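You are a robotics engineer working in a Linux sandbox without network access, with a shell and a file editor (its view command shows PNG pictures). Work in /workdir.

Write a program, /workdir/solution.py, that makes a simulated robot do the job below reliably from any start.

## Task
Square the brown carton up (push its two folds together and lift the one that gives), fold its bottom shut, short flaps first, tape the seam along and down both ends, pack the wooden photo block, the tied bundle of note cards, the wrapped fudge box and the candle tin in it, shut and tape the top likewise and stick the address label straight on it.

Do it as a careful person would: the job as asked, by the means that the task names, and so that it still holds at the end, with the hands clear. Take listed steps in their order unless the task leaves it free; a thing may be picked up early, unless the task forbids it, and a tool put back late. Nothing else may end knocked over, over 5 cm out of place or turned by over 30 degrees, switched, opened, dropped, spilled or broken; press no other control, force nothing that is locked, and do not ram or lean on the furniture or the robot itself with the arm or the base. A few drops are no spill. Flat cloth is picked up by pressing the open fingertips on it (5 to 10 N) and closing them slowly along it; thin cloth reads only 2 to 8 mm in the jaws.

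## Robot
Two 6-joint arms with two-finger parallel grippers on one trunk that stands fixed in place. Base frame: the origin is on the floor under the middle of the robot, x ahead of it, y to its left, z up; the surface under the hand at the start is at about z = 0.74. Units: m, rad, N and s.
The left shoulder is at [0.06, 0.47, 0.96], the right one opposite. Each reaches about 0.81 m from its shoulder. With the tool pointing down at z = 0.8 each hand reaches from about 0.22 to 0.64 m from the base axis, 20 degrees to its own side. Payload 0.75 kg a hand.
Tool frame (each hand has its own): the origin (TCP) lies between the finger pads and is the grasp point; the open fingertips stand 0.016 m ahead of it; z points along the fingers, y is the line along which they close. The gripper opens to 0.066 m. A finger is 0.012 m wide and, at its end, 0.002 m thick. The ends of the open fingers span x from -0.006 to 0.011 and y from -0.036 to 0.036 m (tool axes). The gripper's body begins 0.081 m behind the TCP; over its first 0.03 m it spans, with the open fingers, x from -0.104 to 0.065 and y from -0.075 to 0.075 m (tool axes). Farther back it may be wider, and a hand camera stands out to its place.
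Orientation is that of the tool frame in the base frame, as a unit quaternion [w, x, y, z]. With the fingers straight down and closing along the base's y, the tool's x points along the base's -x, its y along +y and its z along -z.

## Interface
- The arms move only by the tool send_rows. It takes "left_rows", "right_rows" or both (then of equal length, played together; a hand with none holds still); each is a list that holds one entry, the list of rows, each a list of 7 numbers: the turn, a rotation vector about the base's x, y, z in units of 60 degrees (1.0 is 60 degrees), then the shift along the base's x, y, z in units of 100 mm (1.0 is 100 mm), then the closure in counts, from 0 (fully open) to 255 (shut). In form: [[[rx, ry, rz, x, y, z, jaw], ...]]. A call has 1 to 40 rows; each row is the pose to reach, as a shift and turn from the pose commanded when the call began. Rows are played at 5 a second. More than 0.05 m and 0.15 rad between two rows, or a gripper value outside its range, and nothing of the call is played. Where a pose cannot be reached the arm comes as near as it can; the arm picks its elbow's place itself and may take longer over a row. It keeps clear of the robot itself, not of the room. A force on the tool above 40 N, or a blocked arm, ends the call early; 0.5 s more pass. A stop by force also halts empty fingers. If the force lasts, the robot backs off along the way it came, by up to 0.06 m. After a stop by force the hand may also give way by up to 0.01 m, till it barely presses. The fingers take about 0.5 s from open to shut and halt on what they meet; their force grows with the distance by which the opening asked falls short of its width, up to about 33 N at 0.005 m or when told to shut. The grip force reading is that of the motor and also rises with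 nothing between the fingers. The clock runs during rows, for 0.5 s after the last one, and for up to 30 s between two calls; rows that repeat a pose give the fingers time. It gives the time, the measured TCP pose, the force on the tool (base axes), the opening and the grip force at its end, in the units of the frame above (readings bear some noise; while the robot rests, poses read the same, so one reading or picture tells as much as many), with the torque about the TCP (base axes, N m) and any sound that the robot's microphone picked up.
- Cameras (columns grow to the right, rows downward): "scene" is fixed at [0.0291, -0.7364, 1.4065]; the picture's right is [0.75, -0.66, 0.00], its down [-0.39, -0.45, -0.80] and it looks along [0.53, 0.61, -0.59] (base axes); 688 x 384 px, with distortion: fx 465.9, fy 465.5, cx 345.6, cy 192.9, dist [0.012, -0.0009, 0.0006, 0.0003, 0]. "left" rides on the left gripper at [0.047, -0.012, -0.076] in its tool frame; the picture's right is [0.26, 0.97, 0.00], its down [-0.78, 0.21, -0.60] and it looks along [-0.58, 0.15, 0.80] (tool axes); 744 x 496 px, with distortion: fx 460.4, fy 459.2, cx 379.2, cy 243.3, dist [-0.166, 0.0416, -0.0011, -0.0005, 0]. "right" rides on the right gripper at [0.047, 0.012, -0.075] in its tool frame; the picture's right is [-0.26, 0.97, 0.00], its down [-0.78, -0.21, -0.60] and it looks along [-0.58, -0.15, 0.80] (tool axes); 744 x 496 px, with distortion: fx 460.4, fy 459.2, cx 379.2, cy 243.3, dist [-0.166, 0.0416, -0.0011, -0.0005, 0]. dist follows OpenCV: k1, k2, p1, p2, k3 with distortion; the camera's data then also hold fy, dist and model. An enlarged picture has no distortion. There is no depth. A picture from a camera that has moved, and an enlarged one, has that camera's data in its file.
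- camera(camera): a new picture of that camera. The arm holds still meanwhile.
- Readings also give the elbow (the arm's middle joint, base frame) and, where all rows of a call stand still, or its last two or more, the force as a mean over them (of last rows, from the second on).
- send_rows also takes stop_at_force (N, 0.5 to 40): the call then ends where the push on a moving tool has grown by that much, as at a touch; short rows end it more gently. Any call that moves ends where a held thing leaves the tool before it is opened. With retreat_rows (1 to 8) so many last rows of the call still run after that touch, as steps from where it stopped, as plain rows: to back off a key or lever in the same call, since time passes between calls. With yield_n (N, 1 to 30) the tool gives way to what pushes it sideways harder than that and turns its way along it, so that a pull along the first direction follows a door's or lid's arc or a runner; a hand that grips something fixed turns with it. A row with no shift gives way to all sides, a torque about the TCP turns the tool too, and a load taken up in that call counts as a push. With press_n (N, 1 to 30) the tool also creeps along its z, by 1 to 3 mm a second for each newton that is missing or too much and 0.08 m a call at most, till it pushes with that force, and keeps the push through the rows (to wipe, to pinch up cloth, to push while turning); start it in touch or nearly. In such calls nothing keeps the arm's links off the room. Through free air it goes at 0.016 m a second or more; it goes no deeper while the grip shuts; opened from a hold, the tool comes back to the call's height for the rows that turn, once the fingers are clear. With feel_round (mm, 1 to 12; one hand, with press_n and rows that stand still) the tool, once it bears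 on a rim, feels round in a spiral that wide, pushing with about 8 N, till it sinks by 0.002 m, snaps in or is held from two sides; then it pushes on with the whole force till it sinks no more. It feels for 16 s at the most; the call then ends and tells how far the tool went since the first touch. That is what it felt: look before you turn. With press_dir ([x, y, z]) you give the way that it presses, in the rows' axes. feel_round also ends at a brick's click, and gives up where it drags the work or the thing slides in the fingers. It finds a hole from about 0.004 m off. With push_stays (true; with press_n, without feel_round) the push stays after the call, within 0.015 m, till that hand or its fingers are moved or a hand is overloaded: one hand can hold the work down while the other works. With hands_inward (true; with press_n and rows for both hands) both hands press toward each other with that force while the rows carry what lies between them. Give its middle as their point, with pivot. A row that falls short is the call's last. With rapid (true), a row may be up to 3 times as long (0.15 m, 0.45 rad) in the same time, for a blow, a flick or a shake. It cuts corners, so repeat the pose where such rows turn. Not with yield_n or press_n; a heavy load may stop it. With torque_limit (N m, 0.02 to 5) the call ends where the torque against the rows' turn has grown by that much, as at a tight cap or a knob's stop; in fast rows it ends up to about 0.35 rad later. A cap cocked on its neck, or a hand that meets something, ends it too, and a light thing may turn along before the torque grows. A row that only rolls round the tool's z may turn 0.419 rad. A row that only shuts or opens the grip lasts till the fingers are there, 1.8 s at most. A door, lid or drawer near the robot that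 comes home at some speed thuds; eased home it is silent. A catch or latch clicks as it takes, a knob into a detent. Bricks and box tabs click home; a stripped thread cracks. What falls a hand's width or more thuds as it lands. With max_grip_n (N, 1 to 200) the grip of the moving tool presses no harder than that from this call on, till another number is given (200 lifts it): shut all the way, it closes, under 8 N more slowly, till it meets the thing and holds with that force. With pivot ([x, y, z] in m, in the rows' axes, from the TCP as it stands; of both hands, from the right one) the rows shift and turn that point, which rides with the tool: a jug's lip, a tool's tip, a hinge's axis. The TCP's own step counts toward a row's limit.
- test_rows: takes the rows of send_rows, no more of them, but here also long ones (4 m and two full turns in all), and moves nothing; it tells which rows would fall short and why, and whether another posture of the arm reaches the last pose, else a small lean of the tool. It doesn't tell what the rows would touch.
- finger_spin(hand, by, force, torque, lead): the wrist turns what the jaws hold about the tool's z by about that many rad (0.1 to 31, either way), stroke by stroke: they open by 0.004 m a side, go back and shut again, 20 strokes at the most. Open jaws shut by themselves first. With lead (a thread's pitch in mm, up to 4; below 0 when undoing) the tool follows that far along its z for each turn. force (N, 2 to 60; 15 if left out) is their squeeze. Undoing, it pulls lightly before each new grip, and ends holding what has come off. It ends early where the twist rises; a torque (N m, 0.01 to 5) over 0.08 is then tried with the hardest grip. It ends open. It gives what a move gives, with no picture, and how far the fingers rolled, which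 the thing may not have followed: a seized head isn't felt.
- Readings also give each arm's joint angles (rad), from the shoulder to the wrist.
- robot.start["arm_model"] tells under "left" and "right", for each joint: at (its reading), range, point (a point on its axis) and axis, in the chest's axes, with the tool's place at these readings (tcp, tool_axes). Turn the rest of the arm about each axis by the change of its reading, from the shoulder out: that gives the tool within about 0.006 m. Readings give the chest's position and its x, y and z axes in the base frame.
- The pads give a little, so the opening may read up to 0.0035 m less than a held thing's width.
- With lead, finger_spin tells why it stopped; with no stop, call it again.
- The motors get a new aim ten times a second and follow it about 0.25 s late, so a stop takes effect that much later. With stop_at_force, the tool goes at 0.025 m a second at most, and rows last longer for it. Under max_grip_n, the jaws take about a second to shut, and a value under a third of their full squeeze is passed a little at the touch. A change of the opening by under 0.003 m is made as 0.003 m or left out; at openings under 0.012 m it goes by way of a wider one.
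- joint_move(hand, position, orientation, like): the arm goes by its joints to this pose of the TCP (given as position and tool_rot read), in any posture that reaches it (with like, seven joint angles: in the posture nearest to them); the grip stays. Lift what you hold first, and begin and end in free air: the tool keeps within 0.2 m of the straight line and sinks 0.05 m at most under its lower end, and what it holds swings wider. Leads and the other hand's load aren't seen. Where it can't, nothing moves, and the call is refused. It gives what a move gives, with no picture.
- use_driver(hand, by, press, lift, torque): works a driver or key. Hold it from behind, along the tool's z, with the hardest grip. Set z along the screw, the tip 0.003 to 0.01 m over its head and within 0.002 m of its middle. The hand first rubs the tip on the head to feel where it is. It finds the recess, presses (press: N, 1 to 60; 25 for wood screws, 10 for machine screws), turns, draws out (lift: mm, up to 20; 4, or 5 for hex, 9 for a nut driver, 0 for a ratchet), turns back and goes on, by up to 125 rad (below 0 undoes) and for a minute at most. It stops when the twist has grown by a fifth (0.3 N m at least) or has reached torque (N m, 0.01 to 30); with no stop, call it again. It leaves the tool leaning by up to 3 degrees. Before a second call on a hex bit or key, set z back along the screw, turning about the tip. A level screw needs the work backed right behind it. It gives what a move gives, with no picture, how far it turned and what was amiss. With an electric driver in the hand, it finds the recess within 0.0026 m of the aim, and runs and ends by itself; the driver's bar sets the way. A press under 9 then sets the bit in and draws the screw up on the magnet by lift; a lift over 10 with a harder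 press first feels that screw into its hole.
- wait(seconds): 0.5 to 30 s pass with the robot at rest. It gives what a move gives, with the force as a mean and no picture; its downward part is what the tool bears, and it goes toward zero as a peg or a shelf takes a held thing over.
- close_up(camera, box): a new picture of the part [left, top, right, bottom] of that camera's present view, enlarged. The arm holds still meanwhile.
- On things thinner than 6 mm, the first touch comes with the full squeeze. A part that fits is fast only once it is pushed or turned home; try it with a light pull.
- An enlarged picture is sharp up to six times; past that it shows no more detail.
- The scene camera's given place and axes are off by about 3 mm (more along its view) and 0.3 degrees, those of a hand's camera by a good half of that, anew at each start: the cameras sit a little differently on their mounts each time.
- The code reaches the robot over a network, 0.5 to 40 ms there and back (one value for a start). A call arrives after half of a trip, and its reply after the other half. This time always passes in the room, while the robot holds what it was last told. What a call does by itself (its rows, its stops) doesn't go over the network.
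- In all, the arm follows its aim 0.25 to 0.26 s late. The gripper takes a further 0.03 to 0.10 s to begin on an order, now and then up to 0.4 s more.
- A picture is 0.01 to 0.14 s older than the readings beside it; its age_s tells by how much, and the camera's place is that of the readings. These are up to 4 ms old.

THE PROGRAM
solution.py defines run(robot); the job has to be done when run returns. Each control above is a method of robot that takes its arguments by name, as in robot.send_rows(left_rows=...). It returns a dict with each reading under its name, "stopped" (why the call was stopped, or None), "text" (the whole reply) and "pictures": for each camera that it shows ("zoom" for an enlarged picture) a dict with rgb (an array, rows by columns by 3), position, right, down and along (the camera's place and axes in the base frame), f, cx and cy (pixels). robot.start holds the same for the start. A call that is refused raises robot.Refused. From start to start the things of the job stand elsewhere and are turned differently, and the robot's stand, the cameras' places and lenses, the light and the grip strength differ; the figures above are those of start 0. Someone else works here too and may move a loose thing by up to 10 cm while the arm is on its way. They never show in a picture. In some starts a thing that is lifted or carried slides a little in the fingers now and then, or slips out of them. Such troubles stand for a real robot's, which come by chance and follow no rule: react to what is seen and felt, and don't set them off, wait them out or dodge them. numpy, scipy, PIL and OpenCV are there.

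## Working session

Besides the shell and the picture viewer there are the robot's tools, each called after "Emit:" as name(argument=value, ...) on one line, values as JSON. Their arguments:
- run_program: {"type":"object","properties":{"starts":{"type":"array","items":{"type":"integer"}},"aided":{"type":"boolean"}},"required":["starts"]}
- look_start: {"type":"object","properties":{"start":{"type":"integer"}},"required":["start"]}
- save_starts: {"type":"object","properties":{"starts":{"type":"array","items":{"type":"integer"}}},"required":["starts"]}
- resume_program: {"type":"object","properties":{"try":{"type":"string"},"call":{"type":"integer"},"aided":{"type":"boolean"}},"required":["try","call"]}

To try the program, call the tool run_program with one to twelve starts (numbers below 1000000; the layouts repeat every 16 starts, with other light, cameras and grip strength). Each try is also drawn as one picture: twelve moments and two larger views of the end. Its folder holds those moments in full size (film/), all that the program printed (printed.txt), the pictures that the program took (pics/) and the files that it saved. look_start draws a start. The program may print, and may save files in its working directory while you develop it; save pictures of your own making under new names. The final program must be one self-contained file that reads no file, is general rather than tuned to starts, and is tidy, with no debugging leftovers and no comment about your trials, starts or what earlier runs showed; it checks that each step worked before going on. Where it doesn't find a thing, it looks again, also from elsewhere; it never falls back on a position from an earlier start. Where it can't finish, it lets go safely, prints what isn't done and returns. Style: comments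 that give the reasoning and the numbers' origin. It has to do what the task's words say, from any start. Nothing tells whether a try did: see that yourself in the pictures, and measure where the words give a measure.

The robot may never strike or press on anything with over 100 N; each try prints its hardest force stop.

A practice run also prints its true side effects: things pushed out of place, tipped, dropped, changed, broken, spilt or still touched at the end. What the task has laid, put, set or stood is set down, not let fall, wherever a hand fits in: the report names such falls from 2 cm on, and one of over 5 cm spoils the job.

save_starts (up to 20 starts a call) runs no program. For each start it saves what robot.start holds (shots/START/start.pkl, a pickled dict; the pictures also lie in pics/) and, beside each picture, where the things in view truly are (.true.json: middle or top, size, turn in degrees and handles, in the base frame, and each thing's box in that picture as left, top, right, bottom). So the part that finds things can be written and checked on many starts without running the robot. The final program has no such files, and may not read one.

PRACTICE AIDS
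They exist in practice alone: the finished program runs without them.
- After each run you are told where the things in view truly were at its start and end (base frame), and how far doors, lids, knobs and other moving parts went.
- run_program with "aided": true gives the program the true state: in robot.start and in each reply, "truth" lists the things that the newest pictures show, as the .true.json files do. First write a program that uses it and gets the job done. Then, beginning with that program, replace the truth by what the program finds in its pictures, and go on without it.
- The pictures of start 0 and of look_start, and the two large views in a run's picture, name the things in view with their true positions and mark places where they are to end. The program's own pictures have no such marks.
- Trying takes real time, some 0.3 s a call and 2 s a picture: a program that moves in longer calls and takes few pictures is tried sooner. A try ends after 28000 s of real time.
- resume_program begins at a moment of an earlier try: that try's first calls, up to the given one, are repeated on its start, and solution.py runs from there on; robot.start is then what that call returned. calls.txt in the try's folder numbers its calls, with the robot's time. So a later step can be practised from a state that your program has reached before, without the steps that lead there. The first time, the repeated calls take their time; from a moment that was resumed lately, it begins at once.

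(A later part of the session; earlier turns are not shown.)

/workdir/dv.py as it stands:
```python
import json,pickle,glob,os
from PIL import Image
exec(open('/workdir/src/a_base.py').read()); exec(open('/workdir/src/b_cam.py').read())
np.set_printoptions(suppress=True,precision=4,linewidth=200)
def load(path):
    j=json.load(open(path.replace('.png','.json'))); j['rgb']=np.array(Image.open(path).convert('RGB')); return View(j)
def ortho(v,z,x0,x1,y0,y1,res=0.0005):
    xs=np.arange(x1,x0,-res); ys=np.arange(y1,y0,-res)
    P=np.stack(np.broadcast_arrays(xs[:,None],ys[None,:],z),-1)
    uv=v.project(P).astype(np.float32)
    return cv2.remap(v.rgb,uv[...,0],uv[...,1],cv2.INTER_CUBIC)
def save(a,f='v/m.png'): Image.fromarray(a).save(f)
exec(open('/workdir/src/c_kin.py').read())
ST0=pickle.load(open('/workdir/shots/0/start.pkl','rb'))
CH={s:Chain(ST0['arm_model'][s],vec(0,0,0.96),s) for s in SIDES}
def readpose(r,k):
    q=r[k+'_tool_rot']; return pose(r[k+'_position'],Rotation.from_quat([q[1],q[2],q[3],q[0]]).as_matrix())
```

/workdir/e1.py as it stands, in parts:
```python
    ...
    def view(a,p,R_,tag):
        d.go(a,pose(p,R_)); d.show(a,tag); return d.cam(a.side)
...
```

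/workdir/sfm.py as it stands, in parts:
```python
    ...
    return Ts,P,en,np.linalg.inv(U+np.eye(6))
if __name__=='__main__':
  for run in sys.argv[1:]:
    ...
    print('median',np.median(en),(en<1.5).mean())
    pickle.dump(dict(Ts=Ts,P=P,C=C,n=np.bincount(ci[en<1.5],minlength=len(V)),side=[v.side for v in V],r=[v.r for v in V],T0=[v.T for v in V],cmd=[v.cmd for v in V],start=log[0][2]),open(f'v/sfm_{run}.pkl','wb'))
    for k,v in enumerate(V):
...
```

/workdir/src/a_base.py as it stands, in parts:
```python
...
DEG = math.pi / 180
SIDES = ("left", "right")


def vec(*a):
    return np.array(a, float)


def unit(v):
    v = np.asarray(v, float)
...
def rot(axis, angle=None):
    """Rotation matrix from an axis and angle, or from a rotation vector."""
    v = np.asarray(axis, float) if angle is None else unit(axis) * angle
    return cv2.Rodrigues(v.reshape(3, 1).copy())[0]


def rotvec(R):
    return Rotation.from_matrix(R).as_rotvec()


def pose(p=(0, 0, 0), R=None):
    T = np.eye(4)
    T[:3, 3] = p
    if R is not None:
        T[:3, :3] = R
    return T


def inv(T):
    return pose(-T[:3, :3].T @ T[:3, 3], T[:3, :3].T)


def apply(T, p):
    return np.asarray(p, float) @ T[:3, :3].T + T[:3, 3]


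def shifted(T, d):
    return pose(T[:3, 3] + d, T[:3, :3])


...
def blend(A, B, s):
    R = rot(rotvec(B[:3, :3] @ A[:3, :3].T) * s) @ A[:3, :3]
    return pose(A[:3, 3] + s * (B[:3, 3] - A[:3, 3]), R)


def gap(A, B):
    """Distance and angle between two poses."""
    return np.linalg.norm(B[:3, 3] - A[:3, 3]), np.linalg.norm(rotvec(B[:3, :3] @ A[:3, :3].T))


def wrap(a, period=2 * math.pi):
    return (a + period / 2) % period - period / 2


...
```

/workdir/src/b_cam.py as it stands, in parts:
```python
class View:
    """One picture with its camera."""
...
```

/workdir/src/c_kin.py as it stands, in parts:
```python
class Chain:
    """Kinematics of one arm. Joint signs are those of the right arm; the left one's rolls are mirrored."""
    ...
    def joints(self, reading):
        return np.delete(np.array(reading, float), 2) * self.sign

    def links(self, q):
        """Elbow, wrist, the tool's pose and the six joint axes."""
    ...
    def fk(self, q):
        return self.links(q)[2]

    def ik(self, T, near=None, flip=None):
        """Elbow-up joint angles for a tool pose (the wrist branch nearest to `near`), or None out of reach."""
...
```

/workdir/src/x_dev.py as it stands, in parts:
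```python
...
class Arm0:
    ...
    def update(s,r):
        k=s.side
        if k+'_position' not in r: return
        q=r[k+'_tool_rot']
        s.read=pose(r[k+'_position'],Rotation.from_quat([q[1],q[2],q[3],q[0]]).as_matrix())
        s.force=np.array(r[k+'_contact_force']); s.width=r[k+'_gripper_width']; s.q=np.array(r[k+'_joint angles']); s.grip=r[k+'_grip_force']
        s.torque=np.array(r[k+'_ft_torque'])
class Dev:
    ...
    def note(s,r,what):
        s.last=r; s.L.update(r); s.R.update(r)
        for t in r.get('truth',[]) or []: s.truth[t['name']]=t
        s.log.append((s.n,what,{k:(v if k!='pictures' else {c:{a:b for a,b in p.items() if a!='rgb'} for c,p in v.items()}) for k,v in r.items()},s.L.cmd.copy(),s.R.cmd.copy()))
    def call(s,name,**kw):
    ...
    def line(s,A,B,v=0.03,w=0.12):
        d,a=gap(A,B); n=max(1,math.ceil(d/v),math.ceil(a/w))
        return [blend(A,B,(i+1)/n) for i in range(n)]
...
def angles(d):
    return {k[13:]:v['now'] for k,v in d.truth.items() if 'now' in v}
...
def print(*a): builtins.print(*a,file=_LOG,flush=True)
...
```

```bash
cd /workdir; cat > fit.py <<'EOF'
from dv import *
import sys
def cam_in_tool(st,side):
    p=st['pictures'][side]; A=np.column_stack([p['right'],p['down'],p['along']]); u,_,vt=np.linalg.svd(A)
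    return inv(readpose(st,side))@pose(p['position'],u@vt)
def torques(ch,q):
    e,w,T,ax=ch.links(q); s=ch.shoulder
    M=[(0.8,s+(e-s)*0.7,2),(1.1,e+(w-e)*0.5,3),(1.0,apply(T,(-0.008,0,-0.125)),6)]
    J=[s,s,e,w,w,w]; t=np.zeros(6)
    for m,p,k in M:
        for j in range(k): t[j]+=ax[j]@np.cross(p-J[j],-Z*9.81*m)
    return t
def data(run):
    D=pickle.load(open(f'v/sfm_{run}.pkl','rb')); out=[]
    for k,s in enumerate(D['side']):
        if s=='scene' or D['n'][k]<60: continue
        ch=CH[s]; q=ch.ik(readpose(D['r'][k],s),flip=0); qc=ch.ik(D['cmd'][k],flip=0)
        out.append(dict(s=s,q=q,qc=qc,T=D['Ts'][k],T0=D['T0'][k],C=inv(readpose(D['r'][k],s))@D['T0'][k],t=torques(ch,q),F=D['r'][k][s+'_contact_force']))
    return out
def fit(O,terms):
    nt=len(terms)
    def model(x,o):
        i=SIDES.index(o['s']); a=x[7+12*i:19+12*i]; q=o['q']+a[:6]+sum(x[31+6*k:37+6*k]*f(o) for k,f in enumerate(terms))
        return CH[o['s']].fk(q)@o['C']@pose(a[6:9],rot(a[9:12]))
    def meas(x,o):
        c=vec(0.5,-0.1,0.9); return pose(c+x[:3]+rot(x[3:6])@(o['T'][:3,3]-c)*(1+x[6]),rot(x[3:6])@o['T'][:3,:3])
    def res(x):
        r=[]
        for o in O:
            A,B=model(x,o),meas(x,o); r.append(np.r_[(A[:3,3]-B[:3,3])/0.0007,rotvec(A[:3,:3]@B[:3,:3].T)/0.002])
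        pr=np.r_[x[:3]/0.003,x[3:6]/0.005,x[6]/0.02,*[np.r_[x[7+12*i:13+12*i]/0.05,x[13+12*i:16+12*i]/0.002,x[16+12*i:19+12*i]/0.003] for i in (0,1)],x[31:]/1.0]
        return np.r_[np.ravel(r),pr]
    s=least_squares(res,np.zeros(31+6*nt),loss='soft_l1',x_scale=0.01); x=s.x; r=res(x)[:6*len(O)].reshape(-1,6)
    sd=np.sqrt(np.diag(np.linalg.inv(s.jac.T@s.jac)))
    print(' rms mm',np.sqrt((r[:,:3]**2).mean(0))*0.7,'deg',np.sqrt((r[:,3:]**2).mean(0))*0.002/DEG,'sim',x[:7])
    for i in (0,1): print('  ',SIDES[i],'off mrad',np.round(x[7+12*i:13+12*i]*1e3,1),'mount',np.round(x[13+12*i:19+12*i]*1e3,1))
    for k in range(nt): print('   term',k,np.round(x[31+6*k:37+6*k]*1e3,1),'+-',np.round(sd[31+6*k:37+6*k]*1e3,1))
    return x,r,model,meas
if __name__=='__main__':
  for run in sys.argv[1:]:
    O=data(run); print(run)
    fit(O,[]); fit(O,[lambda o:o['t']]); fit(O,[lambda o:o['t'],lambda o:np.sign(o['qc']-o['q'])]); fit(O,[lambda o:o['t'],lambda o:np.tanh(o['t']/0.05)]); fit(O,[lambda o:o['t'],lambda o:np.tanh(o['t']/0.05),lambda o:o['q']])
EOF
python3 fit.py 017_start0 017_start11
```

```text
017_start0
 rms mm [0.8716 0.5151 0.9563] deg [0.1415 0.1487 0.0771] sim [ 0.0002  0.0021  0.0027 -0.0017  0.0073  0.0057 -0.0026]
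   left off mrad [  5.6  -5.8  -4.6 -22.1  -6.3 -97.8] mount [ 3.4  1.3  1.4  1.2 -0.4 -0.8]
   right off mrad [-3.   2.3 -4.1 13.  -3.7 20.4] mount [ 1.5  1.  -2.   2.7  0.6  0.3]
 rms mm [0.7989 0.4972 0.9327] deg [0.1154 0.1594 0.083 ] sim [ 0.0006  0.0021  0.0029 -0.0019  0.0064  0.0057 -0.0028]
   left off mrad [  5.8  -4.5  -3.4 -21.5  -6.3 -97.7] mount [ 3.3  1.3  1.5  0.8 -0.3 -0.7]
   right off mrad [-3.2  3.3 -3.7 12.9 -3.6 20.8] mount [ 1.5  1.1 -1.7  2.1  0.2 -0. ]
   term 0 [ -0.   -0.1  -0.2  -2.6  -3.2 -23.1] +- [1000.     0.1    0.5    1.3    1.4   10.6]
 rms mm [0.7876 0.4919 0.9116] deg [0.1105 0.1639 0.0831] sim [ 0.0006  0.0021  0.003  -0.002   0.0062  0.0057 -0.0029]
   left off mrad [  5.8  -4.2  -0.5 -21.3  -6.3 -97.9] mount [ 3.3  1.3  1.6  0.8 -0.2 -0.6]
   right off mrad [-3.2  3.8 -1.6 12.9 -3.2 20.9] mount [ 1.5  1.  -1.7  2.   0.2 -0. ]
   term 0 [  0.   -0.1  -0.8  -2.6  -3.7 -26. ] +- [1000.     0.1    0.6    1.6    1.6   10.7]
   term 1 [ 0.1  0.6 -0.5  0.1 -0.4  0.3] +- [0.2 0.9 0.4 0.6 0.4 0.4]
 rms mm [0.7847 0.4968 0.8948] deg [0.1162 0.1559 0.0844] sim [ 0.0006  0.0021  0.0031 -0.002   0.006   0.0057 -0.0028]
   left off mrad [  5.8  -3.9   0.4 -21.4  -6.2 -97.6] mount [ 3.3  1.3  1.6  0.7 -0.1 -0.6]
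   right off mrad [-3.2  4.1 -0.4 12.6 -3.4 20.9] mount [ 1.5  1.  -1.8  2.1  0.2  0. ]
   term 0 [ -0.   -0.   -0.5  -1.6  -6.  -85.9] +- [1000.     0.1    0.5    2.5    2.4   65.8]
   term 1 [-0.  -1.7 -2.4 -0.6  1.   4.2] +- [1000.     0.7   35.4    1.2    0.7    4.6]
 rms mm [0.7674 0.4581 0.9544] deg [0.1063 0.1576 0.0721] sim [ 0.0003  0.0017  0.0032 -0.0023  0.0064  0.0055 -0.0039]
   left off mrad [  5.5   0.3  -0.3 -21.3  -4.1 -98. ] mount [ 3.2  1.3  2.1  1.1 -0.4 -0.8]
   right off mrad [-3.4  7.   0.3 12.5 -0.2 21.1] mount [ 1.5  1.1 -1.6  1.9  0.2 -0. ]
   term 0 [  0.   -0.8  -1.2  -3.5  -6.4 -63.6] +- [1000.     0.6    0.7    3.2    2.6   68.9]
   term 1 [ 0.  -1.2  7.2 -0.8  0.8  2.6] +- [1000.     0.8   35.7    1.3    0.7    4.7]
   term 2 [ 0.3  2.1 -3.5 -1.  -2.2  0.3] +- [1.  3.9 1.3 1.2 1.2 0.4]
017_start11
 rms mm [0.415  0.425  0.6398] deg [0.1239 0.111  0.0973] sim [-0.0026  0.0002 -0.0022 -0.0024 -0.0004  0.0026 -0.0002]
   left off mrad [-7.3  1.9  1.2 35.2  4.6 39.5] mount [ 0.6  1.1 -0.2  0.5  2.6  1.8]
   right off mrad [ -4.   -3.1   2.7  21.2 -16.2  29.1] mount [-0.2  2.1 -1.1  0.4  2.5  1.8]
 rms mm [0.3783 0.3999 0.5896] deg [0.1123 0.1041 0.0881] sim [-0.0032  0.0003 -0.0032 -0.0024  0.0018  0.0028 -0.0005]
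   left off mrad [-7.7  1.8  0.6 34.9  3.8 38.1] mount [ 0.6  1.  -0.1  1.3  1.8  1.4]
   right off mrad [ -3.2  -2.6   1.8  21.8 -16.7  29.6] mount [-0.3  2.1 -1.1  1.3  2.7  1.9]
   term 0 [-0.   0.   0.5  4.6  2.6 -3.4] +- [1000.     0.1    0.4    1.     1.2    7.7]
 rms mm [0.3613 0.3827 0.5704] deg [0.1009 0.1002 0.0772] sim [-0.0032  0.0002 -0.0032 -0.0024  0.0017  0.0028 -0.0006]
   left off mrad [-7.8  2.3  0.3 34.8  4.1 38.4] mount [ 0.6  1.  -0.1  1.3  1.8  1.3]
   right off mrad [ -3.2  -2.3   1.9  21.8 -16.9  29.8] mount [-0.2  2.1 -1.1  1.3  2.8  2. ]
   term 0 [ 0.  -0.   0.5  0.8  1.4 -0.7] +- [1000.     0.1    0.4    1.5    1.4    7.7]
   term 1 [-0.   0.2 -0.3 -1.9 -0.6 -0.6] +- [ 0.2 35.4  0.3  0.6  0.4  0.3]
 rms mm [0.3773 0.4018 0.5964] deg [0.11   0.1022 0.0883] sim [-0.0032  0.0003 -0.0032 -0.0024  0.0018  0.0028 -0.0005]
   left off mrad [-7.8  1.5 -0.6 35.   3.8 38. ] mount [ 0.6  1.  -0.1  1.2  1.8  1.3]
   right off mrad [ -3.2  -2.9   0.6  21.8 -16.7  29.8] mount [-0.3  2.1 -1.2  1.4  2.7  1.9]
   term 0 [  0.    0.    0.4   5.3   3.1 -71.1] +- [1000.     0.1    0.4    2.3    2.    57.2]
   term 1 [ 0.   0.2  1.7 -0.4 -0.1  4.6] +- [1000.     1.    35.4    1.     0.7    3.9]
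 rms mm [0.3579 0.3787 0.5541] deg [0.1061 0.1001 0.0823] sim [-0.0033  0.0001 -0.0033 -0.0027  0.002   0.0028 -0.0016]
   left off mrad [-8.9 -0.6 -1.3 35.   5.3 37.6] mount [0.6 1.1 0.1 1.5 1.7 1.2]
   right off mrad [ -2.7  -5.5   1.3  21.6 -15.   29.2] mount [-0.3  2.2 -1.1  1.7  2.6  1.9]
   term 0 [  0.    0.5  -0.3   4.5   2.1 -44.3] +- [1000.     0.5    0.6    2.5    2.2   58.6]
   term 1 [ 0.   0.3  8.6 -1.2 -0.2  2.9] +- [1000.     1.    35.6    1.1    0.7    4. ]
   term 2 [-0.9 -5.4 -2.3 -0.9 -2.1 -0.4] +- [0.9 3.5 1.1 0.9 1.  0.3]
```

```bash
cd /workdir; python3 - <<'EOF'
from dv import *
for run in ['017_start0','017_start11']:
    log=pickle.load(open(f'runs/{run}/log.pkl','rb'))
    st=log[0][2]
    print(st['arm_model']['left']); print(st.get('chest position'),[k for k in st])
    for s in SIDES:
        ch=Chain(st['arm_model'][s],vec(0,0,0.96),s); print(ch.shoulder,ch.upper,ch.fore,ch.hand,ch.crank)
        E=[];Cs=[];D=[]
        for n,w,r,cl,cr in log:
            if w[0]=='camera' and w[1]['camera']==s:
                q=ch.joints(r[s+'_joint angles']) if s+'_joint angles' in r else None
                if q is None: q=ch.joints(last[s+'_joint angles']); r={**last,**r}
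                T=ch.fk(q); Rd=readpose(r,s); E.append(np.r_[Rd[:3,3]-T[:3,3],rotvec(Rd[:3,:3]@T[:3,:3].T)])
                p=r['pictures'][s]; A=np.column_stack([p['right'],p['down'],p['along']]); C=inv(T)@pose(p['position'],A); Cs.append(np.r_[C[:3,3],rotvec(C[:3,:3])])
                qc=ch.ik(cl if s=='left' else cr,flip=0); D.append(q-qc)
            if 'left_position' in r: last=r
        print(s,np.mean(E,0)*1e3,np.std(E,0)*1e3); print(np.round(np.mean(Cs,0),5).tolist(),np.std(Cs,0)*1e3); print('lag',np.mean(D,0)*1e3,np.std(D,0)*1e3)
print([ (w[0],list(r)) for n,w,r,cl,cr in log[2:4]]); print(log[2][2]['text'])
EOF
```

```text
{'at': [0.94126, 0.46548, 0.0, 1.04563, 0.00035, 1.6551, 0.93515], 'range': [[-3.05433, 3.05433], [-1.81514, 1.22173], [0.0, 0.0], [0.03491, 3.10669], [-3.05433, 3.05433], [-1.8326, 2.19911], [-3.05433, 3.05433]], 'point': [[0.06, 0.47, -0.048], [0.06, 0.47, 0.0], [0.06, 0.47, 0.0], [0.1706, 0.3181, 0.2414], [0.2881, 0.1568, 0.2533], [0.3469, 0.0761, 0.2592], [0.3454, 0.0781, 0.1545]], 'axis': [[0.0, 0.0, -1.0], [0.8083, 0.5887, 0.0], [0.0, 0.0, 0.0], [0.8083, 0.5887, 0.0], [-0.5877, 0.8069, -0.0596], [0.8083, 0.5887, -0.0004], [0.0148, -0.0197, 0.9997]], 'slides': [False, False, False, False, False, False, False], 'tcp': [0.344, 0.08, 0.0595], 'tool_axes': [[-0.9999, 0.0053, 0.0141], [0.0056, 0.9998, 0.0196], [-0.014, 0.0197, -0.9997]]}
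[-0.0002, -0.0, 0.9602] ['stopped', 'text', 'time', 'left_position', 'left_tool_rot', 'left_contact_force', 'left_ft_torque', 'left_gripper_width', 'left_grip_force', 'left_joint angles', 'left_elbow', 'right_position', 'right_tool_rot', 'right_contact_force', 'right_ft_torque', 'right_gripper_width', 'right_grip_force', 'right_joint angles', 'right_elbow', 'chest position', 'chest axes', 'truth', 'pictures', 'arm_model']
[0.06 0.47 0.96] 0.30590836863348475 0.2999375434986424 0.1997591299540524 0.19593286563627532
left [ 0.0742 -0.0545 -0.0437 -0.2432  0.6437  0.7967] [0.2199 0.1837 0.3188 1.4165 1.1647 1.0947]
[0.04706, -0.0124, -0.07546, -0.54373, -0.41899, 1.26199] [0.3226 0.4653 0.3213 0.8908 1.17   1.2927]
lag [ 0.3901 17.2809  9.6736  1.8528  1.5042 -0.3112] [4.5181 9.8769 9.7414 7.7195 4.7511 7.0714]
[ 0.06 -0.47  0.96] 0.30583250317780153 0.30000589994198446 0.19974428652654871 0.195919969691362
right [ 0.0665 -0.0818 -0.0909  0.4468  0.4309 -1.0589] [0.258  0.2254 0.2489 1.2476 1.2688 0.9484]
[0.04731, 0.01278, -0.07588, -0.44898, -0.58331, 1.76] [0.3024 0.3502 0.3527 1.5524 1.3665 1.4694]
lag [ 0.1247 12.1513  8.4086  0.7145 -0.4588 -1.1392] [ 4.6225 10.2768  9.3313  9.5328  4.5752  7.2002]
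{'at': [0.50248, 0.0747, 0.0, 1.48737, 0.00052, 1.60169, 0.49934], 'range': [[-3.05433, 3.05433], [-1.81514, 1.22173], [0.0, 0.0], [0.03491, 3.10669], [-3.05433, 3.05433], [-1.8326, 2.19911], [-3.05433, 3.05433]], 'point': [[0.06, 0.47, -0.0481], [0.06, 0.47, 0.0], [0.06, 0.47, 0.0], [0.1317, 0.4306, 0.2947], [0.307, 0.3343, 0.2965], [0.3946, 0.2862, 0.2973], [0.3925, 0.2872, 0.1926]], 'axis': [[0.0, 0.0, -1.0], [0.4815, 0.8764, 0.0], [0.0, 0.0, 0.0], [0.4815, 0.8764, 0.0], [-0.8764, 0.4815, -0.0087], [0.4815, 0.8764, -0.0005], [0.0196, -0.0103, 0.9998]], 'slides': [False, False, False, False, False, False, False], 'tcp': [0.3907, 0.2882, 0.0976], 'tool_axes': [[-0.9998, 0.0021, 0.0189], [0.0023, 0.9999, 0.0102], [-0.0188, 0.0103, -0.9998]]}
[-0.0001, 0.0001, 0.9599] ['stopped', 'text', 'time', 'left_position', 'left_tool_rot', 'left_contact_force', 'left_ft_torque', 'left_gripper_width', 'left_grip_force', 'left_joint angles', 'left_elbow', 'right_position', 'right_tool_rot', 'right_contact_force', 'right_ft_torque', 'right_gripper_width', 'right_grip_force', 'right_joint angles', 'right_elbow', 'chest position', 'chest axes', 'truth', 'pictures', 'arm_model']
[0.06 0.47 0.96] 0.305845287686438 0.29995754699623745 0.19974809135508653 0.19609303172917175
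left [ 0.0228 -0.0556  0.0617 -0.3356  0.4113  0.7937] [0.3439 0.2761 0.4209 1.2549 1.0531 1.4591]
[0.0469, -0.01251, -0.07497, -0.54427, -0.41899, 1.2633] [0.4129 0.3098 0.2897 1.0305 1.4979 1.0975]
lag [-0.4583 18.7815 10.5701 -0.1292 -0.4646 -0.2171] [ 3.9572 10.6569 10.3509  7.9362  3.9567  6.4148]
[ 0.06 -0.47  0.96] 0.3058719176387397 0.3000724912416998 0.19975056946101555 0.19580323034953284
right [ 0.015  -0.0502 -0.0977  0.2429  0.2362 -0.3195] [0.2536 0.2813 0.2871 1.4043 1.0481 1.3617]
[0.04727, 0.01254, -0.0757, -0.44842, -0.58308, 1.75949] [0.3931 0.4206 0.3978 1.062  1.3846 1.0859]
lag [ 0.3299 13.4644  6.5546 -0.8491 -0.7921 -1.3497] [ 5.6753  9.4965  9.4309 10.4039  5.7378  7.2476]
[('joint_move', ['stopped', 'text', 'time', 'left_position', 'left_tool_rot', 'left_contact_force', 'left_ft_torque', 'left_gripper_width', 'left_grip_force', 'left_joint angles', 'left_elbow', 'right_position', 'right_tool_rot', 'right_contact_force', 'right_ft_torque', 'right_gripper_width', 'right_grip_force', 'right_joint angles', 'right_elbow', 'chest position', 'chest axes', 'truth', 'pictures']), ('camera', ['stopped', 'text', 'taken', 'truth', 'pictures'])]
time: 4.8
left_position: [0.2466, 0.0064, 1.1013]
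left_tool_rot: [0.116, 0.724, 0.48, 0.482]
left_contact_force: [-0.7, 9.0, -2.6]
left_ft_torque: [-0.04, 0.06, -0.02]
left_gripper_width: 0.0659
left_grip_force: 0.1
left_joint angles: [1.524, 0.634, 0.0, 0.817, -1.047, 1.892, -0.702]
left_elbow: [0.071, 0.245, 1.167]
right_position: [0.2514, -0.6596, 1.0452]
right_tool_rot: [-0.008, -0.002, 1.0, 0.007]
right_contact_force: [2.8, -2.0, 1.2]
right_ft_torque: [0.01, 0.01, -0.03]
right_gripper_width: 0.0659
right_grip_force: 0.1
right_joint angles: [-0.778, -0.279, 0.0, 1.918, -0.002, 1.525, -0.784]
right_elbow: [0.0422, -0.452, 1.2651]
chest position: [-0.0001, 0.0001, 0.9599]
chest axes: [[1.0, 0.0, 0.0], [0.0, 1.0, 0.0], [0.0, 0.0, 1.0]]
```

```bash
cd /workdir; cat > /tmp/t.py <<'EOF'
import sys; sys.path.insert(0,'/workdir')
from fit import *
CN={'left':pose((0.0470,-0.01245,-0.0753),rot((-0.544,-0.419,1.2626))),'right':pose((0.0472,0.0126,-0.0757),rot((-0.4487,-0.5832,1.7597)))}
for run in ['017_start0','017_start11']:
    D=pickle.load(open(f'v/sfm_{run}.pkl','rb'))
    for mode in ['cam','joints','pose','mix']:
        O=[]
        for k,s in enumerate(D['side']):
            if s=='scene' or D['n'][k]<150: continue
            ch=CH[s]; qs={'cam':ch.ik(D['T0'][k]@inv(CN[s]),flip=0),'joints':ch.joints(D['r'][k][s+'_joint angles']),'pose':ch.ik(readpose(D['r'][k],s),flip=0)}
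            qs['mix']=(qs['cam']+qs['joints']+qs['pose'])/3
            O.append(dict(s=s,q=qs[mode],T=D['Ts'][k],C=CN[s]))
        print(mode); fit(O,[])
EOF
python3 /tmp/t.py | grep -v "off mrad"
```

```text
cam
 rms mm [0.8024 0.4317 0.8396] deg [0.1461 0.1915 0.0633] sim [ 0.001   0.0017  0.0035 -0.0016  0.0046  0.005  -0.0017]
joints
 rms mm [0.7943 0.4743 0.7838] deg [0.1609 0.1894 0.0658] sim [ 0.0012  0.0019  0.0038 -0.0009  0.0034  0.0053 -0.0029]
pose
 rms mm [0.7785 0.4515 0.6996] deg [0.1373 0.1907 0.0765] sim [ 0.0011  0.002   0.0037 -0.0006  0.0034  0.0052 -0.0029]
mix
 rms mm [0.7818 0.4411 0.7547] deg [0.1451 0.1893 0.0611] sim [ 0.0011  0.0018  0.0037 -0.001   0.0037  0.0052 -0.0025]
cam
 rms mm [0.4158 0.4225 0.6534] deg [0.1217 0.1115 0.0972] sim [-0.0026  0.0003 -0.0022 -0.0024 -0.0004  0.0027 -0.0001]
joints
 rms mm [0.4243 0.4413 0.6824] deg [0.1152 0.0991 0.0882] sim [-0.0025  0.0003 -0.0027 -0.0019  0.0004  0.0033  0.0007]
pose
 rms mm [0.394  0.4017 0.6001] deg [0.1043 0.1027 0.0981] sim [-0.0027  0.0002 -0.0027 -0.0018  0.0007  0.0032  0.0001]
mix
 rms mm [0.387  0.4009 0.6207] deg [0.1086 0.1    0.088 ] sim [-0.0026  0.0003 -0.0025 -0.002   0.0003  0.0031  0.0002]
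```

```bash
cd /workdir; cat > /tmp/t.py <<'EOF'
import sys; sys.path.insert(0,'/workdir')
from fit import *
for run in ['017_start0','017_start11']:
    log=pickle.load(open(f'runs/{run}/log.pkl','rb'))
    for s in SIDES:
        ch=CH[s]; prev=ch.ik(readpose(log[0][2],s),flip=0); A=[]
        for n,w,r,cl,cr in log:
            if w[0]=='joint_move' and w[1]['hand']==s:
                q=ch.ik(readpose(r,s),flip=0); qc=ch.joints(w[1]['like'])
                e,wr,T,ax=ch.links(q); h=lambda p:math.hypot(*(p-ch.shoulder)[:2])
                A.append((q-qc,qc-prev,torques(ch,q),r[s+'_contact_force'])); prev=q
        lag,dq,tq=[np.array([a[i] for a in A]) for i in range(3)]
        print(run,s)
        for j in range(6):
            ok=np.abs(dq[:,j])>0.03
            M=np.c_[np.sign(dq[ok,j]),tq[ok,j],np.ones(ok.sum())]; x=np.linalg.lstsq(M,lag[ok,j],rcond=None)[0]
            print('  j',j+1,np.round(x*1e3,2),'res',np.round(np.std(M@x-lag[ok,j])*1e3,2),'tq',np.round([tq[:,j].min(),tq[:,j].max()],2))
EOF
python3 /tmp/t.py
```

```text
017_start0 left
  j 1 [-4.07  0.   -0.01] res 2.11 tq [0. 0.]
  j 2 [-12.47   2.33  -2.11] res 2.25 tq [ 2.17 11.87]
  j 3 [-9.64 -0.27 11.  ] res 3.05 tq [3.64 5.08]
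  j 4 [-2.49 11.24  0.55] res 3.4 tq [-0.64  0.66]
  j 5 [-3.17  6.68  0.77] res 2.69 tq [-0.5   0.55]
  j 6 [-5.15  6.14 -1.39] res 4.75 tq [-0.08  0.07]
017_start0 right
  j 1 [-3.89  0.    0.42] res 1.45 tq [0. 0.]
  j 2 [-8.74  2.02 -1.08] res 4.89 tq [-0.58 11.35]
  j 3 [-8.79  2.25 -0.77] res 1.9 tq [2.23 5.16]
  j 4 [-4.8  11.38  0.06] res 2.93 tq [-0.66  0.68]
  j 5 [-1.97  7.99  0.08] res 2.21 tq [-0.62  0.61]
  j 6 [-6.08  9.44  0.65] res 3.46 tq [-0.06  0.07]
017_start11 left
  j 1 [-3.63  0.   -0.32] res 1.81 tq [0. 0.]
  j 2 [-10.99   1.62   2.96] res 4.71 tq [ 2.19 11.19]
  j 3 [-9.65 -0.5  12.7 ] res 5.02 tq [3.67 5.07]
  j 4 [-2.72 12.6   0.29] res 3.63 tq [-0.65  0.62]
  j 5 [-2.57  6.77 -0.61] res 3.3 tq [-0.42  0.53]
  j 6 [-5.67 20.91  0.52] res 3.85 tq [-0.08  0.07]
017_start11 right
  j 1 [-5.59  0.    0.14] res 1.75 tq [0. 0.]
  j 2 [-11.3    2.65  -5.38] res 3.25 tq [-0.45 10.89]
  j 3 [-9.01  1.23  3.08] res 2.5 tq [2.1  5.14]
  j 4 [-2.57 15.66 -0.75] res 5.73 tq [-0.69  0.59]
  j 5 [-3.18  9.26  1.14] res 2.51 tq [-0.66  0.61]
  j 6 [ -4.51 -14.73  -0.04] res 5.35 tq [-0.06  0.08]
```

```bash
cd /workdir; cat > /tmp/t.py <<'EOF'
import sys; sys.path.insert(0,'/workdir')
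from fit import *
A={s:[] for s in SIDES}
for run in ['017_start0','017_start11','013_start3','014_start3','012_start14','011_start9','010_start7']:
    log=pickle.load(open(f'runs/{run}/log.pkl','rb')); B={s:[] for s in SIDES}
    for s in SIDES:
        ch=CH[s]
        for n,w,r,cl,cr in log:
            if w[0] in('joint_move','send_rows') and not r['stopped'] and 'reach' not in r['text']:
                q=ch.ik(readpose(r,s),flip=0)
                if w[0]=='joint_move':
                    if w[1]['hand']!=s: continue
                    qc=ch.joints(w[1]['like'])
                else:
                    if s+'_rows' not in w[1] or run.startswith('017'): continue
                    qc=ch.ik(cl if s=='left' else cr,flip=0)
                if qc is None or np.abs(q-qc).max()>0.3: continue
                e,wr,T,ax=ch.links(q); J=[ch.shoulder,ch.shoulder,e,wr,wr,wr]
                F=np.array(r[s+'_contact_force']); M=np.array(r[s+'_ft_torque'])
                t=np.array([ax[j]@(np.cross(T[:3,3]-J[j],F)+M) for j in range(6)])
                B[s].append((q-qc,t,torques(ch,q)))
        if len(B[s])<12: continue
        lag,t,tq=[np.array([a[i] for a in B[s]]) for i in range(3)]
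        out=[]
        for j in range(6):
            Mx=np.c_[t[:,j],tq[:,j]]; x=least_squares(lambda x:(Mx@x-lag[:,j])/0.002,[0.01,0],loss='cauchy').x
            out.append(f"K{1/x[0]:.0f} c{x[1]*1e3:.1f} r{np.median(np.abs(Mx@x-lag[:,j]))*1e3:.1f} (t{np.abs(t[:,j]).max():.1f})")
        print(run,s,len(lag),' | '.join(out))
EOF
python3 /tmp/t.py
```

```text
017_start0 left 31 K391 c0.0 r3.5 (t2.2) | K5982 c0.9 r4.3 (t2.1) | K157 c1.5 r2.6 (t2.4) | K-1566 c15.3 r2.5 (t0.7) | K-1171 c13.2 r2.8 (t2.2) | K11 c4.6 r3.5 (t0.1)
017_start0 right 32 K373 c0.0 r3.2 (t1.6) | K89 c1.7 r5.8 (t1.5) | K126 c2.0 r2.3 (t1.6) | K1155 c20.0 r2.5 (t0.6) | K-550 c10.3 r1.9 (t1.4) | K11 c-16.4 r2.2 (t0.1)
017_start11 left 31 K445 c0.0 r3.2 (t1.5) | K143 c1.1 r9.5 (t2.5) | K132 c1.8 r3.4 (t2.2) | K-6665 c16.8 r2.4 (t0.5) | K-1000 c12.5 r2.3 (t2.3) | K11 c-5.3 r2.8 (t0.1)
017_start11 right 32 K185 c0.0 r3.9 (t1.7) | K78 c1.7 r3.5 (t1.6) | K108 c2.0 r3.2 (t2.3) | K11819 c20.5 r1.7 (t0.7) | K-735 c11.4 r2.8 (t1.6) | K10 c-31.2 r3.1 (t0.1)
013_start3 right 16 K68 c0.0 r2.7 (t5.5) | K109 c-0.1 r4.7 (t2.0) | K250 c5.0 r1.5 (t4.9) | K118 c-30.1 r1.7 (t1.1) | K143 c-26.6 r1.7 (t3.5) | K22 c-61.5 r1.8 (t0.2)
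014_start3 right 19 K71 c0.0 r2.4 (t5.5) | K126 c-0.1 r2.9 (t6.9) | K255 c4.6 r1.9 (t4.9) | K64 c-33.7 r2.7 (t1.1) | K144 c-26.4 r1.7 (t3.5) | K22 c-49.9 r2.5 (t0.2)
012_start14 right 17 K93 c0.0 r2.2 (t1.3) | K144 c0.7 r1.3 (t6.2) | K811 c4.3 r1.9 (t2.9) | K75 c-66.6 r2.1 (t0.4) | K261 c-44.7 r2.1 (t1.2) | K16 c-153.4 r2.0 (t0.1)
011_start9 right 13 K1507 c0.0 r7.5 (t0.4) | K118 c1.3 r2.8 (t2.3) | K170 c1.8 r1.5 (t1.1) | K1195 c6.4 r3.8 (t0.4) | K135 c-1.2 r0.5 (t0.8) | K12 c8.9 r2.6 (t0.1)
```

```bash
cd /workdir; cat > src/c_kin.py <<'EOF'


class Chain:
    """Kinematics of one arm. Joint signs are those of the right arm; the left one's rolls are mirrored."""

    def __init__(self, model, chest, side):
        pts = np.array(model["point"], float)
        self.shoulder = pts[1] + chest
        self.sign = vec(1, 1, 1, 1, 1, 1) if side == "right" else vec(-1, 1, 1, -1, 1, -1)
        self.upper = np.linalg.norm(pts[3] - pts[1])
        self.fore = np.linalg.norm(pts[5] - pts[3])
        self.hand = np.linalg.norm(np.array(model["tcp"]) - pts[5])
        self.crank = math.acos((pts[3] - pts[1])[2] / self.upper) - model["at"][1]
        limits = np.delete(np.array(model["range"], float), 2, 0)
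        self.low, self.high = limits[:, 0], limits[:, 1]

    def links(self, q):
        """Elbow, wrist, the tool's pose and the six joint axes."""
        R1 = rot_z(q[0])
        elbow = self.shoulder + (R1 @ rot_y(q[1] + self.crank))[:, 2] * self.upper
        R3 = R1 @ rot_y(q[1] + q[2])
        wrist = elbow + R3[:, 2] * self.fore
        R4 = R3 @ rot_z(q[3])
        R6 = R4 @ rot_y(q[4]) @ rot_z(q[5])
        axes = np.array([Z, R1[:, 1], R1[:, 1], R3[:, 2], R4[:, 1], R6[:, 2]])
        return elbow, wrist, pose(wrist + R6[:, 2] * self.hand, R6), axes

    def fk(self, q):
        return self.links(q)[2]

    def ik(self, T, flip=False):
        """Elbow-up joint angles for a tool pose, or None out of reach. `flip` bends the wrist the other way."""
        d = T[:3, 3] - T[:3, 2] * self.hand - self.shoulder
        q1, r, far = math.atan2(d[1], d[0]), math.hypot(d[0], d[1]), math.sqrt(d @ d)
        c = (far ** 2 - self.upper ** 2 - self.fore ** 2) / (2 * self.upper * self.fore)
        if abs(c) > 1:
            return None
        bend = math.acos(c)
        q2 = math.atan2(r, d[2]) - math.atan2(self.fore * math.sin(bend), self.upper + self.fore * c) - self.crank
        q3 = bend + self.crank
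        W = (rot_z(q1) @ rot_y(q2 + q3)).T @ T[:3, :3]
        q4, q5, q6 = math.atan2(W[1, 2], W[0, 2]), math.acos(max(-1, min(1, W[2, 2]))), math.atan2(W[2, 1], -W[2, 0])
        return vec(q1, q2, q3, wrap(q4 + math.pi), -q5, wrap(q6 + math.pi)) if flip else vec(q1, q2, q3, q4, q5, q6)

    def margin(self, q):
        """Smallest distance to a joint limit; a straight elbow and a straight wrist count as limits."""
        if q is None:
            return -1.0
        return min((q - self.low).min(), (self.high - q).min(), q[2] - self.crank - 0.2, abs(q[4]) - 0.15)

    def weight_torques(self, q, load=0.0, at=(0, 0, 0)):
        """Joint torques from gravity, with rough link masses for an arm of this size and a load in the hand."""
        elbow, wrist, T, axes = self.links(q)
        joints = np.array([self.shoulder, self.shoulder, elbow, wrist, wrist, wrist])
        lumps = [(0.8, 0.3 * self.shoulder + 0.7 * elbow, 2), (1.1, (elbow + wrist) / 2, 3),
                 (1.0, apply(T, (-0.008, 0, -0.125)), 6), (load, apply(T, at), 6)]
        torque = np.zeros(6)
        for mass, p, n in lumps:
            arm = p - joints[:n]
            torque[:n] += 9.81 * mass * (axes[:n, 1] * arm[:, 0] - axes[:n, 0] * arm[:, 1])
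        return torque
EOF
python3 - <<'EOF'
s=open('/workdir/src/a_base.py').read()
s=s.replace('''def rotvec(R):''','''def rot_y(a):
    c, s = math.cos(a), math.sin(a)
    return np.array([[c, 0, s], [0, 1, 0], [-s, 0, c]])


def rot_z(a):
    c, s = math.cos(a), math.sin(a)
    return np.array([[c, -s, 0], [s, c, 0], [0, 0, 1]])


def rotvec(R):''')
s=s.replace('''def wrap(a''','''def line(A, B, step=0.025, turn=0.1):
    """Poses from A (left out) to B in even steps."""
    d, a = gap(A, B)
    n = max(1, math.ceil(d / step), math.ceil(a / turn))
    return [blend(A, B, (i + 1) / n) for i in range(n)]


def wrap(a''')
s=s.replace('''SIDES = ("left", "right")
''','''SIDES = ("left", "right")
TABLE = 0.74
OPEN, SHUT = 0, 255


class Failed(Exception):
    """A step did not work out."""
''')
open('/workdir/src/a_base.py','w').write(s)
EOF
cat > src/d_arm.py <<'EOF'


# A soft joint comes to rest short of its aim: by its friction (rad, against the way it last moved) and by its
# share of the weight (rad per N m). Both are this arm type's figures, from commanded against read angles.
FRICTION_LAG = vec(4.3, 11.0, 9.3, 3.5, 2.7, 5.5) * 1e-3
WEIGHT_LAG = vec(0.0, 2.0, 2.1, 12.0, 7.7, 0.0) * 1e-3
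TIP = 0.016  # the fingertips stand this far ahead of the TCP


def at_tip(p, R):
    """The tool pose that puts the fingertips at p."""
    return pose(p - R[:, 2] * TIP, R)


def tip_of(T):
    return T[:3, 3] + T[:3, 2] * TIP


def quaternion(R):
    x, y, z, w = Rotation.from_matrix(R).as_quat()
    return [float(w), float(x), float(y), float(z)]


class Arm:
    """One arm. `read` and `cmd` are in the motors' terms; `pose` and `goal` are true poses in the room."""

    def __init__(self, side, start):
        self.side = side
        self.chain = Chain(start["arm_model"][side], np.array(start["chest position"]), side)
        self.offset = np.zeros(6)  # true minus read joint angles, found by calibration
        self.way = np.zeros(6)  # -1..1: the way each joint last moved
        self.trim = np.zeros(6)  # what settling has added to the command
        self.load, self.load_at = 0.0, np.zeros(3)
        self.jaw = OPEN
        self.take(start)
        self.mount = inv(self.read) @ View(start["pictures"][side]).T
        self.rest()

    def take(self, reply):
        s = self.side
        w, x, y, z = reply[s + "_tool_rot"]
        self.read = pose(reply[s + "_position"], Rotation.from_quat([x, y, z, w]).as_matrix())
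        joints = np.delete(np.array(reply[s + "_joint angles"]), 2) * self.chain.sign
        self.flip = joints[4] < 0
        q = self.chain.ik(self.read, self.flip)
        self.q_read = joints if q is None or np.abs(q - joints).max() > 0.02 else q
        self.force = np.array(reply[s + "_contact_force"])
        self.torque = np.array(reply[s + "_ft_torque"])
        self.width = reply[s + "_gripper_width"]

    @property
    def q(self):
        return self.q_read + self.offset

    @property
    def pose(self):
        return self.chain.fk(self.q)

    @property
    def tip(self):
        return tip_of(self.pose)

    @property
    def lag(self):
        """How far the tool is from where it was sent."""
        return self.pose[:3, 3] - self.goal[:3, 3]

    def rest(self):
        """The commanded pose is the measured one, as at the start and after a stop."""
        self.cmd, self.goal, self.q_goal = self.read.copy(), self.pose, self.q
        self.way, self.trim = np.zeros(6), np.zeros(6)

    def reaches(self, T, margin=0.05):
        q = self.chain.ik(T, self.flip)
        return q is not None and self.chain.margin(q - self.offset) > margin

    def command(self, T):
        """The motor angles to ask for so that the tool comes to rest at the true pose T."""
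        q = self.chain.ik(T, self.flip)
        if q is None or self.chain.margin(q - self.offset) < -0.1:
            raise Failed(f"the {self.side} arm can't reach {np.round(T[:3, 3], 3)}")
        self.way = np.clip(self.way + (q - self.q_goal) / 0.003, -1, 1)
        self.goal, self.q_goal = T, q
        sag = WEIGHT_LAG * self.chain.weight_torques(q, self.load, self.load_at)
        q = q - self.offset - sag + FRICTION_LAG * self.way + self.trim
        return np.clip(q, self.chain.low + 0.01, self.chain.high - 0.01)


class Rig:
    """The robot: both arms, moved by true poses, and the cameras."""

    def __init__(self, robot):
        self.robot = robot
        self.left, self.right = self.arms = [Arm(side, robot.start) for side in SIDES]
        self.scene_fix = np.eye(4)  # from the scene camera's given pose to its calibrated one

    def call(self, name, **args):
        reply = getattr(self.robot, name)(**args)
        if "left_position" in reply:
            for arm in self.arms:
                arm.take(reply)
        return reply

    def play(self, paths, jaws=None, **options):
        """Move arms along lists of true poses, together. Returns False if the call was stopped."""
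        count = max(len(p) for p in paths.values())
        jaws = {arm: (jaws or {}).get(arm, arm.jaw) for arm in paths}
        steps = []
        last = {arm: arm.cmd for arm in paths}
        for i in range(count):
            to = {arm: arm.chain.fk(arm.command(p[min(i, len(p) - 1)])) for arm, p in paths.items()}
            # A row may be 0.05 m and 0.15 rad long.
            n = max(len(line(last[arm], to[arm], 0.048, 0.145)) for arm in paths)
            steps += [{arm: blend(last[arm], to[arm], (k + 1) / n) for arm in paths} for k in range(n)]
            last = to
        for i in range(0, len(steps), 40):
            args = {}
            for arm in paths:
                rows = [np.r_[rotvec(s[arm][:3, :3] @ arm.cmd[:3, :3].T) / (60 * DEG),
                              (s[arm][:3, 3] - arm.cmd[:3, 3]) * 10, jaws[arm]].tolist() for s in steps[i:i + 40]]
                args[arm.side + "_rows"] = [rows]
            reply = self.call("send_rows", **args, **options)
            for arm in paths:
                arm.cmd, arm.jaw = steps[i:i + 40][-1][arm], jaws[arm]
            if not self.went_well(reply, paths):
                return False
        return True

    def went_well(self, reply, moved):
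        if reply["stopped"] and "now the measured one" in reply["text"]:
            for arm in self.arms:
                arm.rest()
        elif reply["stopped"] or "out of reach" in reply["text"]:
            for arm in moved:
                arm.rest()
        else:
            return True
        return False

    def go(self, arm, *poses, step=0.025, turn=0.1, jaw=None, **options):
        """Straight lines through the poses."""
        path = []
        for T in poses:
            path += line(path[-1] if path else arm.goal, T, step, turn)
        return self.play({arm: path}, None if jaw is None else {arm: jaw}, **options)

    def both(self, left, right, step=0.025, turn=0.1, jaws=None, **options):
        goals = dict(zip(self.arms, (left, right)))
        n = max(len(line(arm.goal, T, step, turn)) for arm, T in goals.items())
        return self.play({arm: [blend(arm.goal, T, (i + 1) / n) for i in range(n)] for arm, T in goals.items()},
                         jaws, **options)

    def shift(self, arm, d, **options):
        return self.go(arm, shifted(arm.goal, d), **options)

    def grip(self, arm, jaw, **options):
        return self.play({arm: [arm.goal]}, {arm: jaw}, **options)

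    def swing(self, arm, T, flip=False):
        """Through free air by the joints; this also tells the robot the commanded pose anew."""
        before = arm.flip
        arm.flip, arm.trim = flip, np.zeros(6)
        try:
            q = arm.command(T)
        finally:
            arm.flip = before
        arm.cmd = arm.chain.fk(q)
        reply = self.call("joint_move", hand=arm.side, position=arm.cmd[:3, 3].tolist(),
                          orientation=quaternion(arm.cmd[:3, :3]), like=np.insert(q * arm.chain.sign, 2, 0).tolist())
        return self.went_well(reply, [arm])

    def settle(self, *arms, within=0.001, tries=3):
        """In free air: trim the command until the readings say that the tool is at its goal."""
        for _ in range(tries):
            off = [arm for arm in arms if np.linalg.norm(arm.lag) > within]
            if not off:
                return
            for arm in off:
                miss = np.clip(arm.q_goal - arm.q, -0.04, 0.04)
                # A joint that must turn back has to cross its friction band first.
                back = (miss * arm.way < 0) & (np.abs(miss) > 0.002)
                arm.trim += np.where((miss * arm.way < 0) & ~back, 0, miss)
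                arm.way = np.where(back, 0.7 * np.sign(miss), arm.way)
            self.play({arm: [arm.goal] for arm in off})

    def look(self, source):
        """A picture from an arm's camera or, with None, from the scene camera; its pose is the calibrated one."""
        name = source.side if source else "scene"
        return self.placed(View(self.call("camera", camera=name)["pictures"][name]), source)

    def zoom(self, source, box):
        reply = self.call("close_up", camera=source.side if source else "scene", box=[int(b) for b in box])
        return self.placed(View(reply["pictures"]["zoom"]), source)

    def placed(self, view, source):
        view.arm = source
        view.given = view.T
        if source:
            view.q_read, view.width = source.q_read.copy(), source.width
            view.T = source.pose @ source.mount
        else:
            view.T = self.scene_fix @ view.T
        return view
EOF
cat runs/017_start11/pics/$(ls runs/017_start11/pics | grep zoom.json | head -1); echo; cat runs/017_start11/pics/$(ls runs/017_start11/pics | grep scene.json | tail -1); echo; python3 - <<'EOF'
import pickle
log=pickle.load(open('/workdir/runs/017_start11/log.pkl','rb'))
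print(log[-1][2]['pictures'], log[-1][2]['text'][:600]); print(log[-5][2]['pictures'])
EOF
```

```text
{"position": [-0.0478, -0.8434, 2.1851], "right": [0.8604, -0.5096, 0.0], "down": [-0.401, -0.677, -0.6172], "along": [0.3145, 0.531, -0.7868], "f": 2033.1, "cx": 191.2, "cy": 154.8, "age_s": 0.098}
{"position": [-0.0478, -0.8434, 2.1851], "right": [0.8604, -0.5096, 0.0], "down": [-0.401, -0.677, -0.6172], "along": [0.3145, 0.531, -0.7868], "f": 510.7, "cx": 345.6, "cy": 192.9, "fy": 510.3, "dist": [0.012, -0.0009, 0.0006, 0.0003, 0], "model": "radial", "age_s": 0.091}
{'zoom': {'position': array([-0.0478, -0.8434,  2.1851]), 'right': array([ 0.8604, -0.5096,  0.    ]), 'down': array([-0.401 , -0.677 , -0.6172]), 'along': array([ 0.3145,  0.531 , -0.7868]), 'f': 2033.1, 'cx': 60.1, 'cy': 11.4, 'age_s': 0.104}} 3.98 times; it has an f, cx and cy of its own
{'scene': {'position': array([-0.0478, -0.8434,  2.1851]), 'right': array([ 0.8604, -0.5096,  0.    ]), 'down': array([-0.401 , -0.677 , -0.6172]), 'along': array([ 0.3145,  0.531 , -0.7868]), 'f': 510.7, 'cx': 345.6, 'cy': 192.9, 'fy': 510.3, 'dist': array([ 0.012 , -0.0009,  0.0006,  0.0003,  0.    ]), 'model': 'radial', 'age_s': 0.091}}
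```

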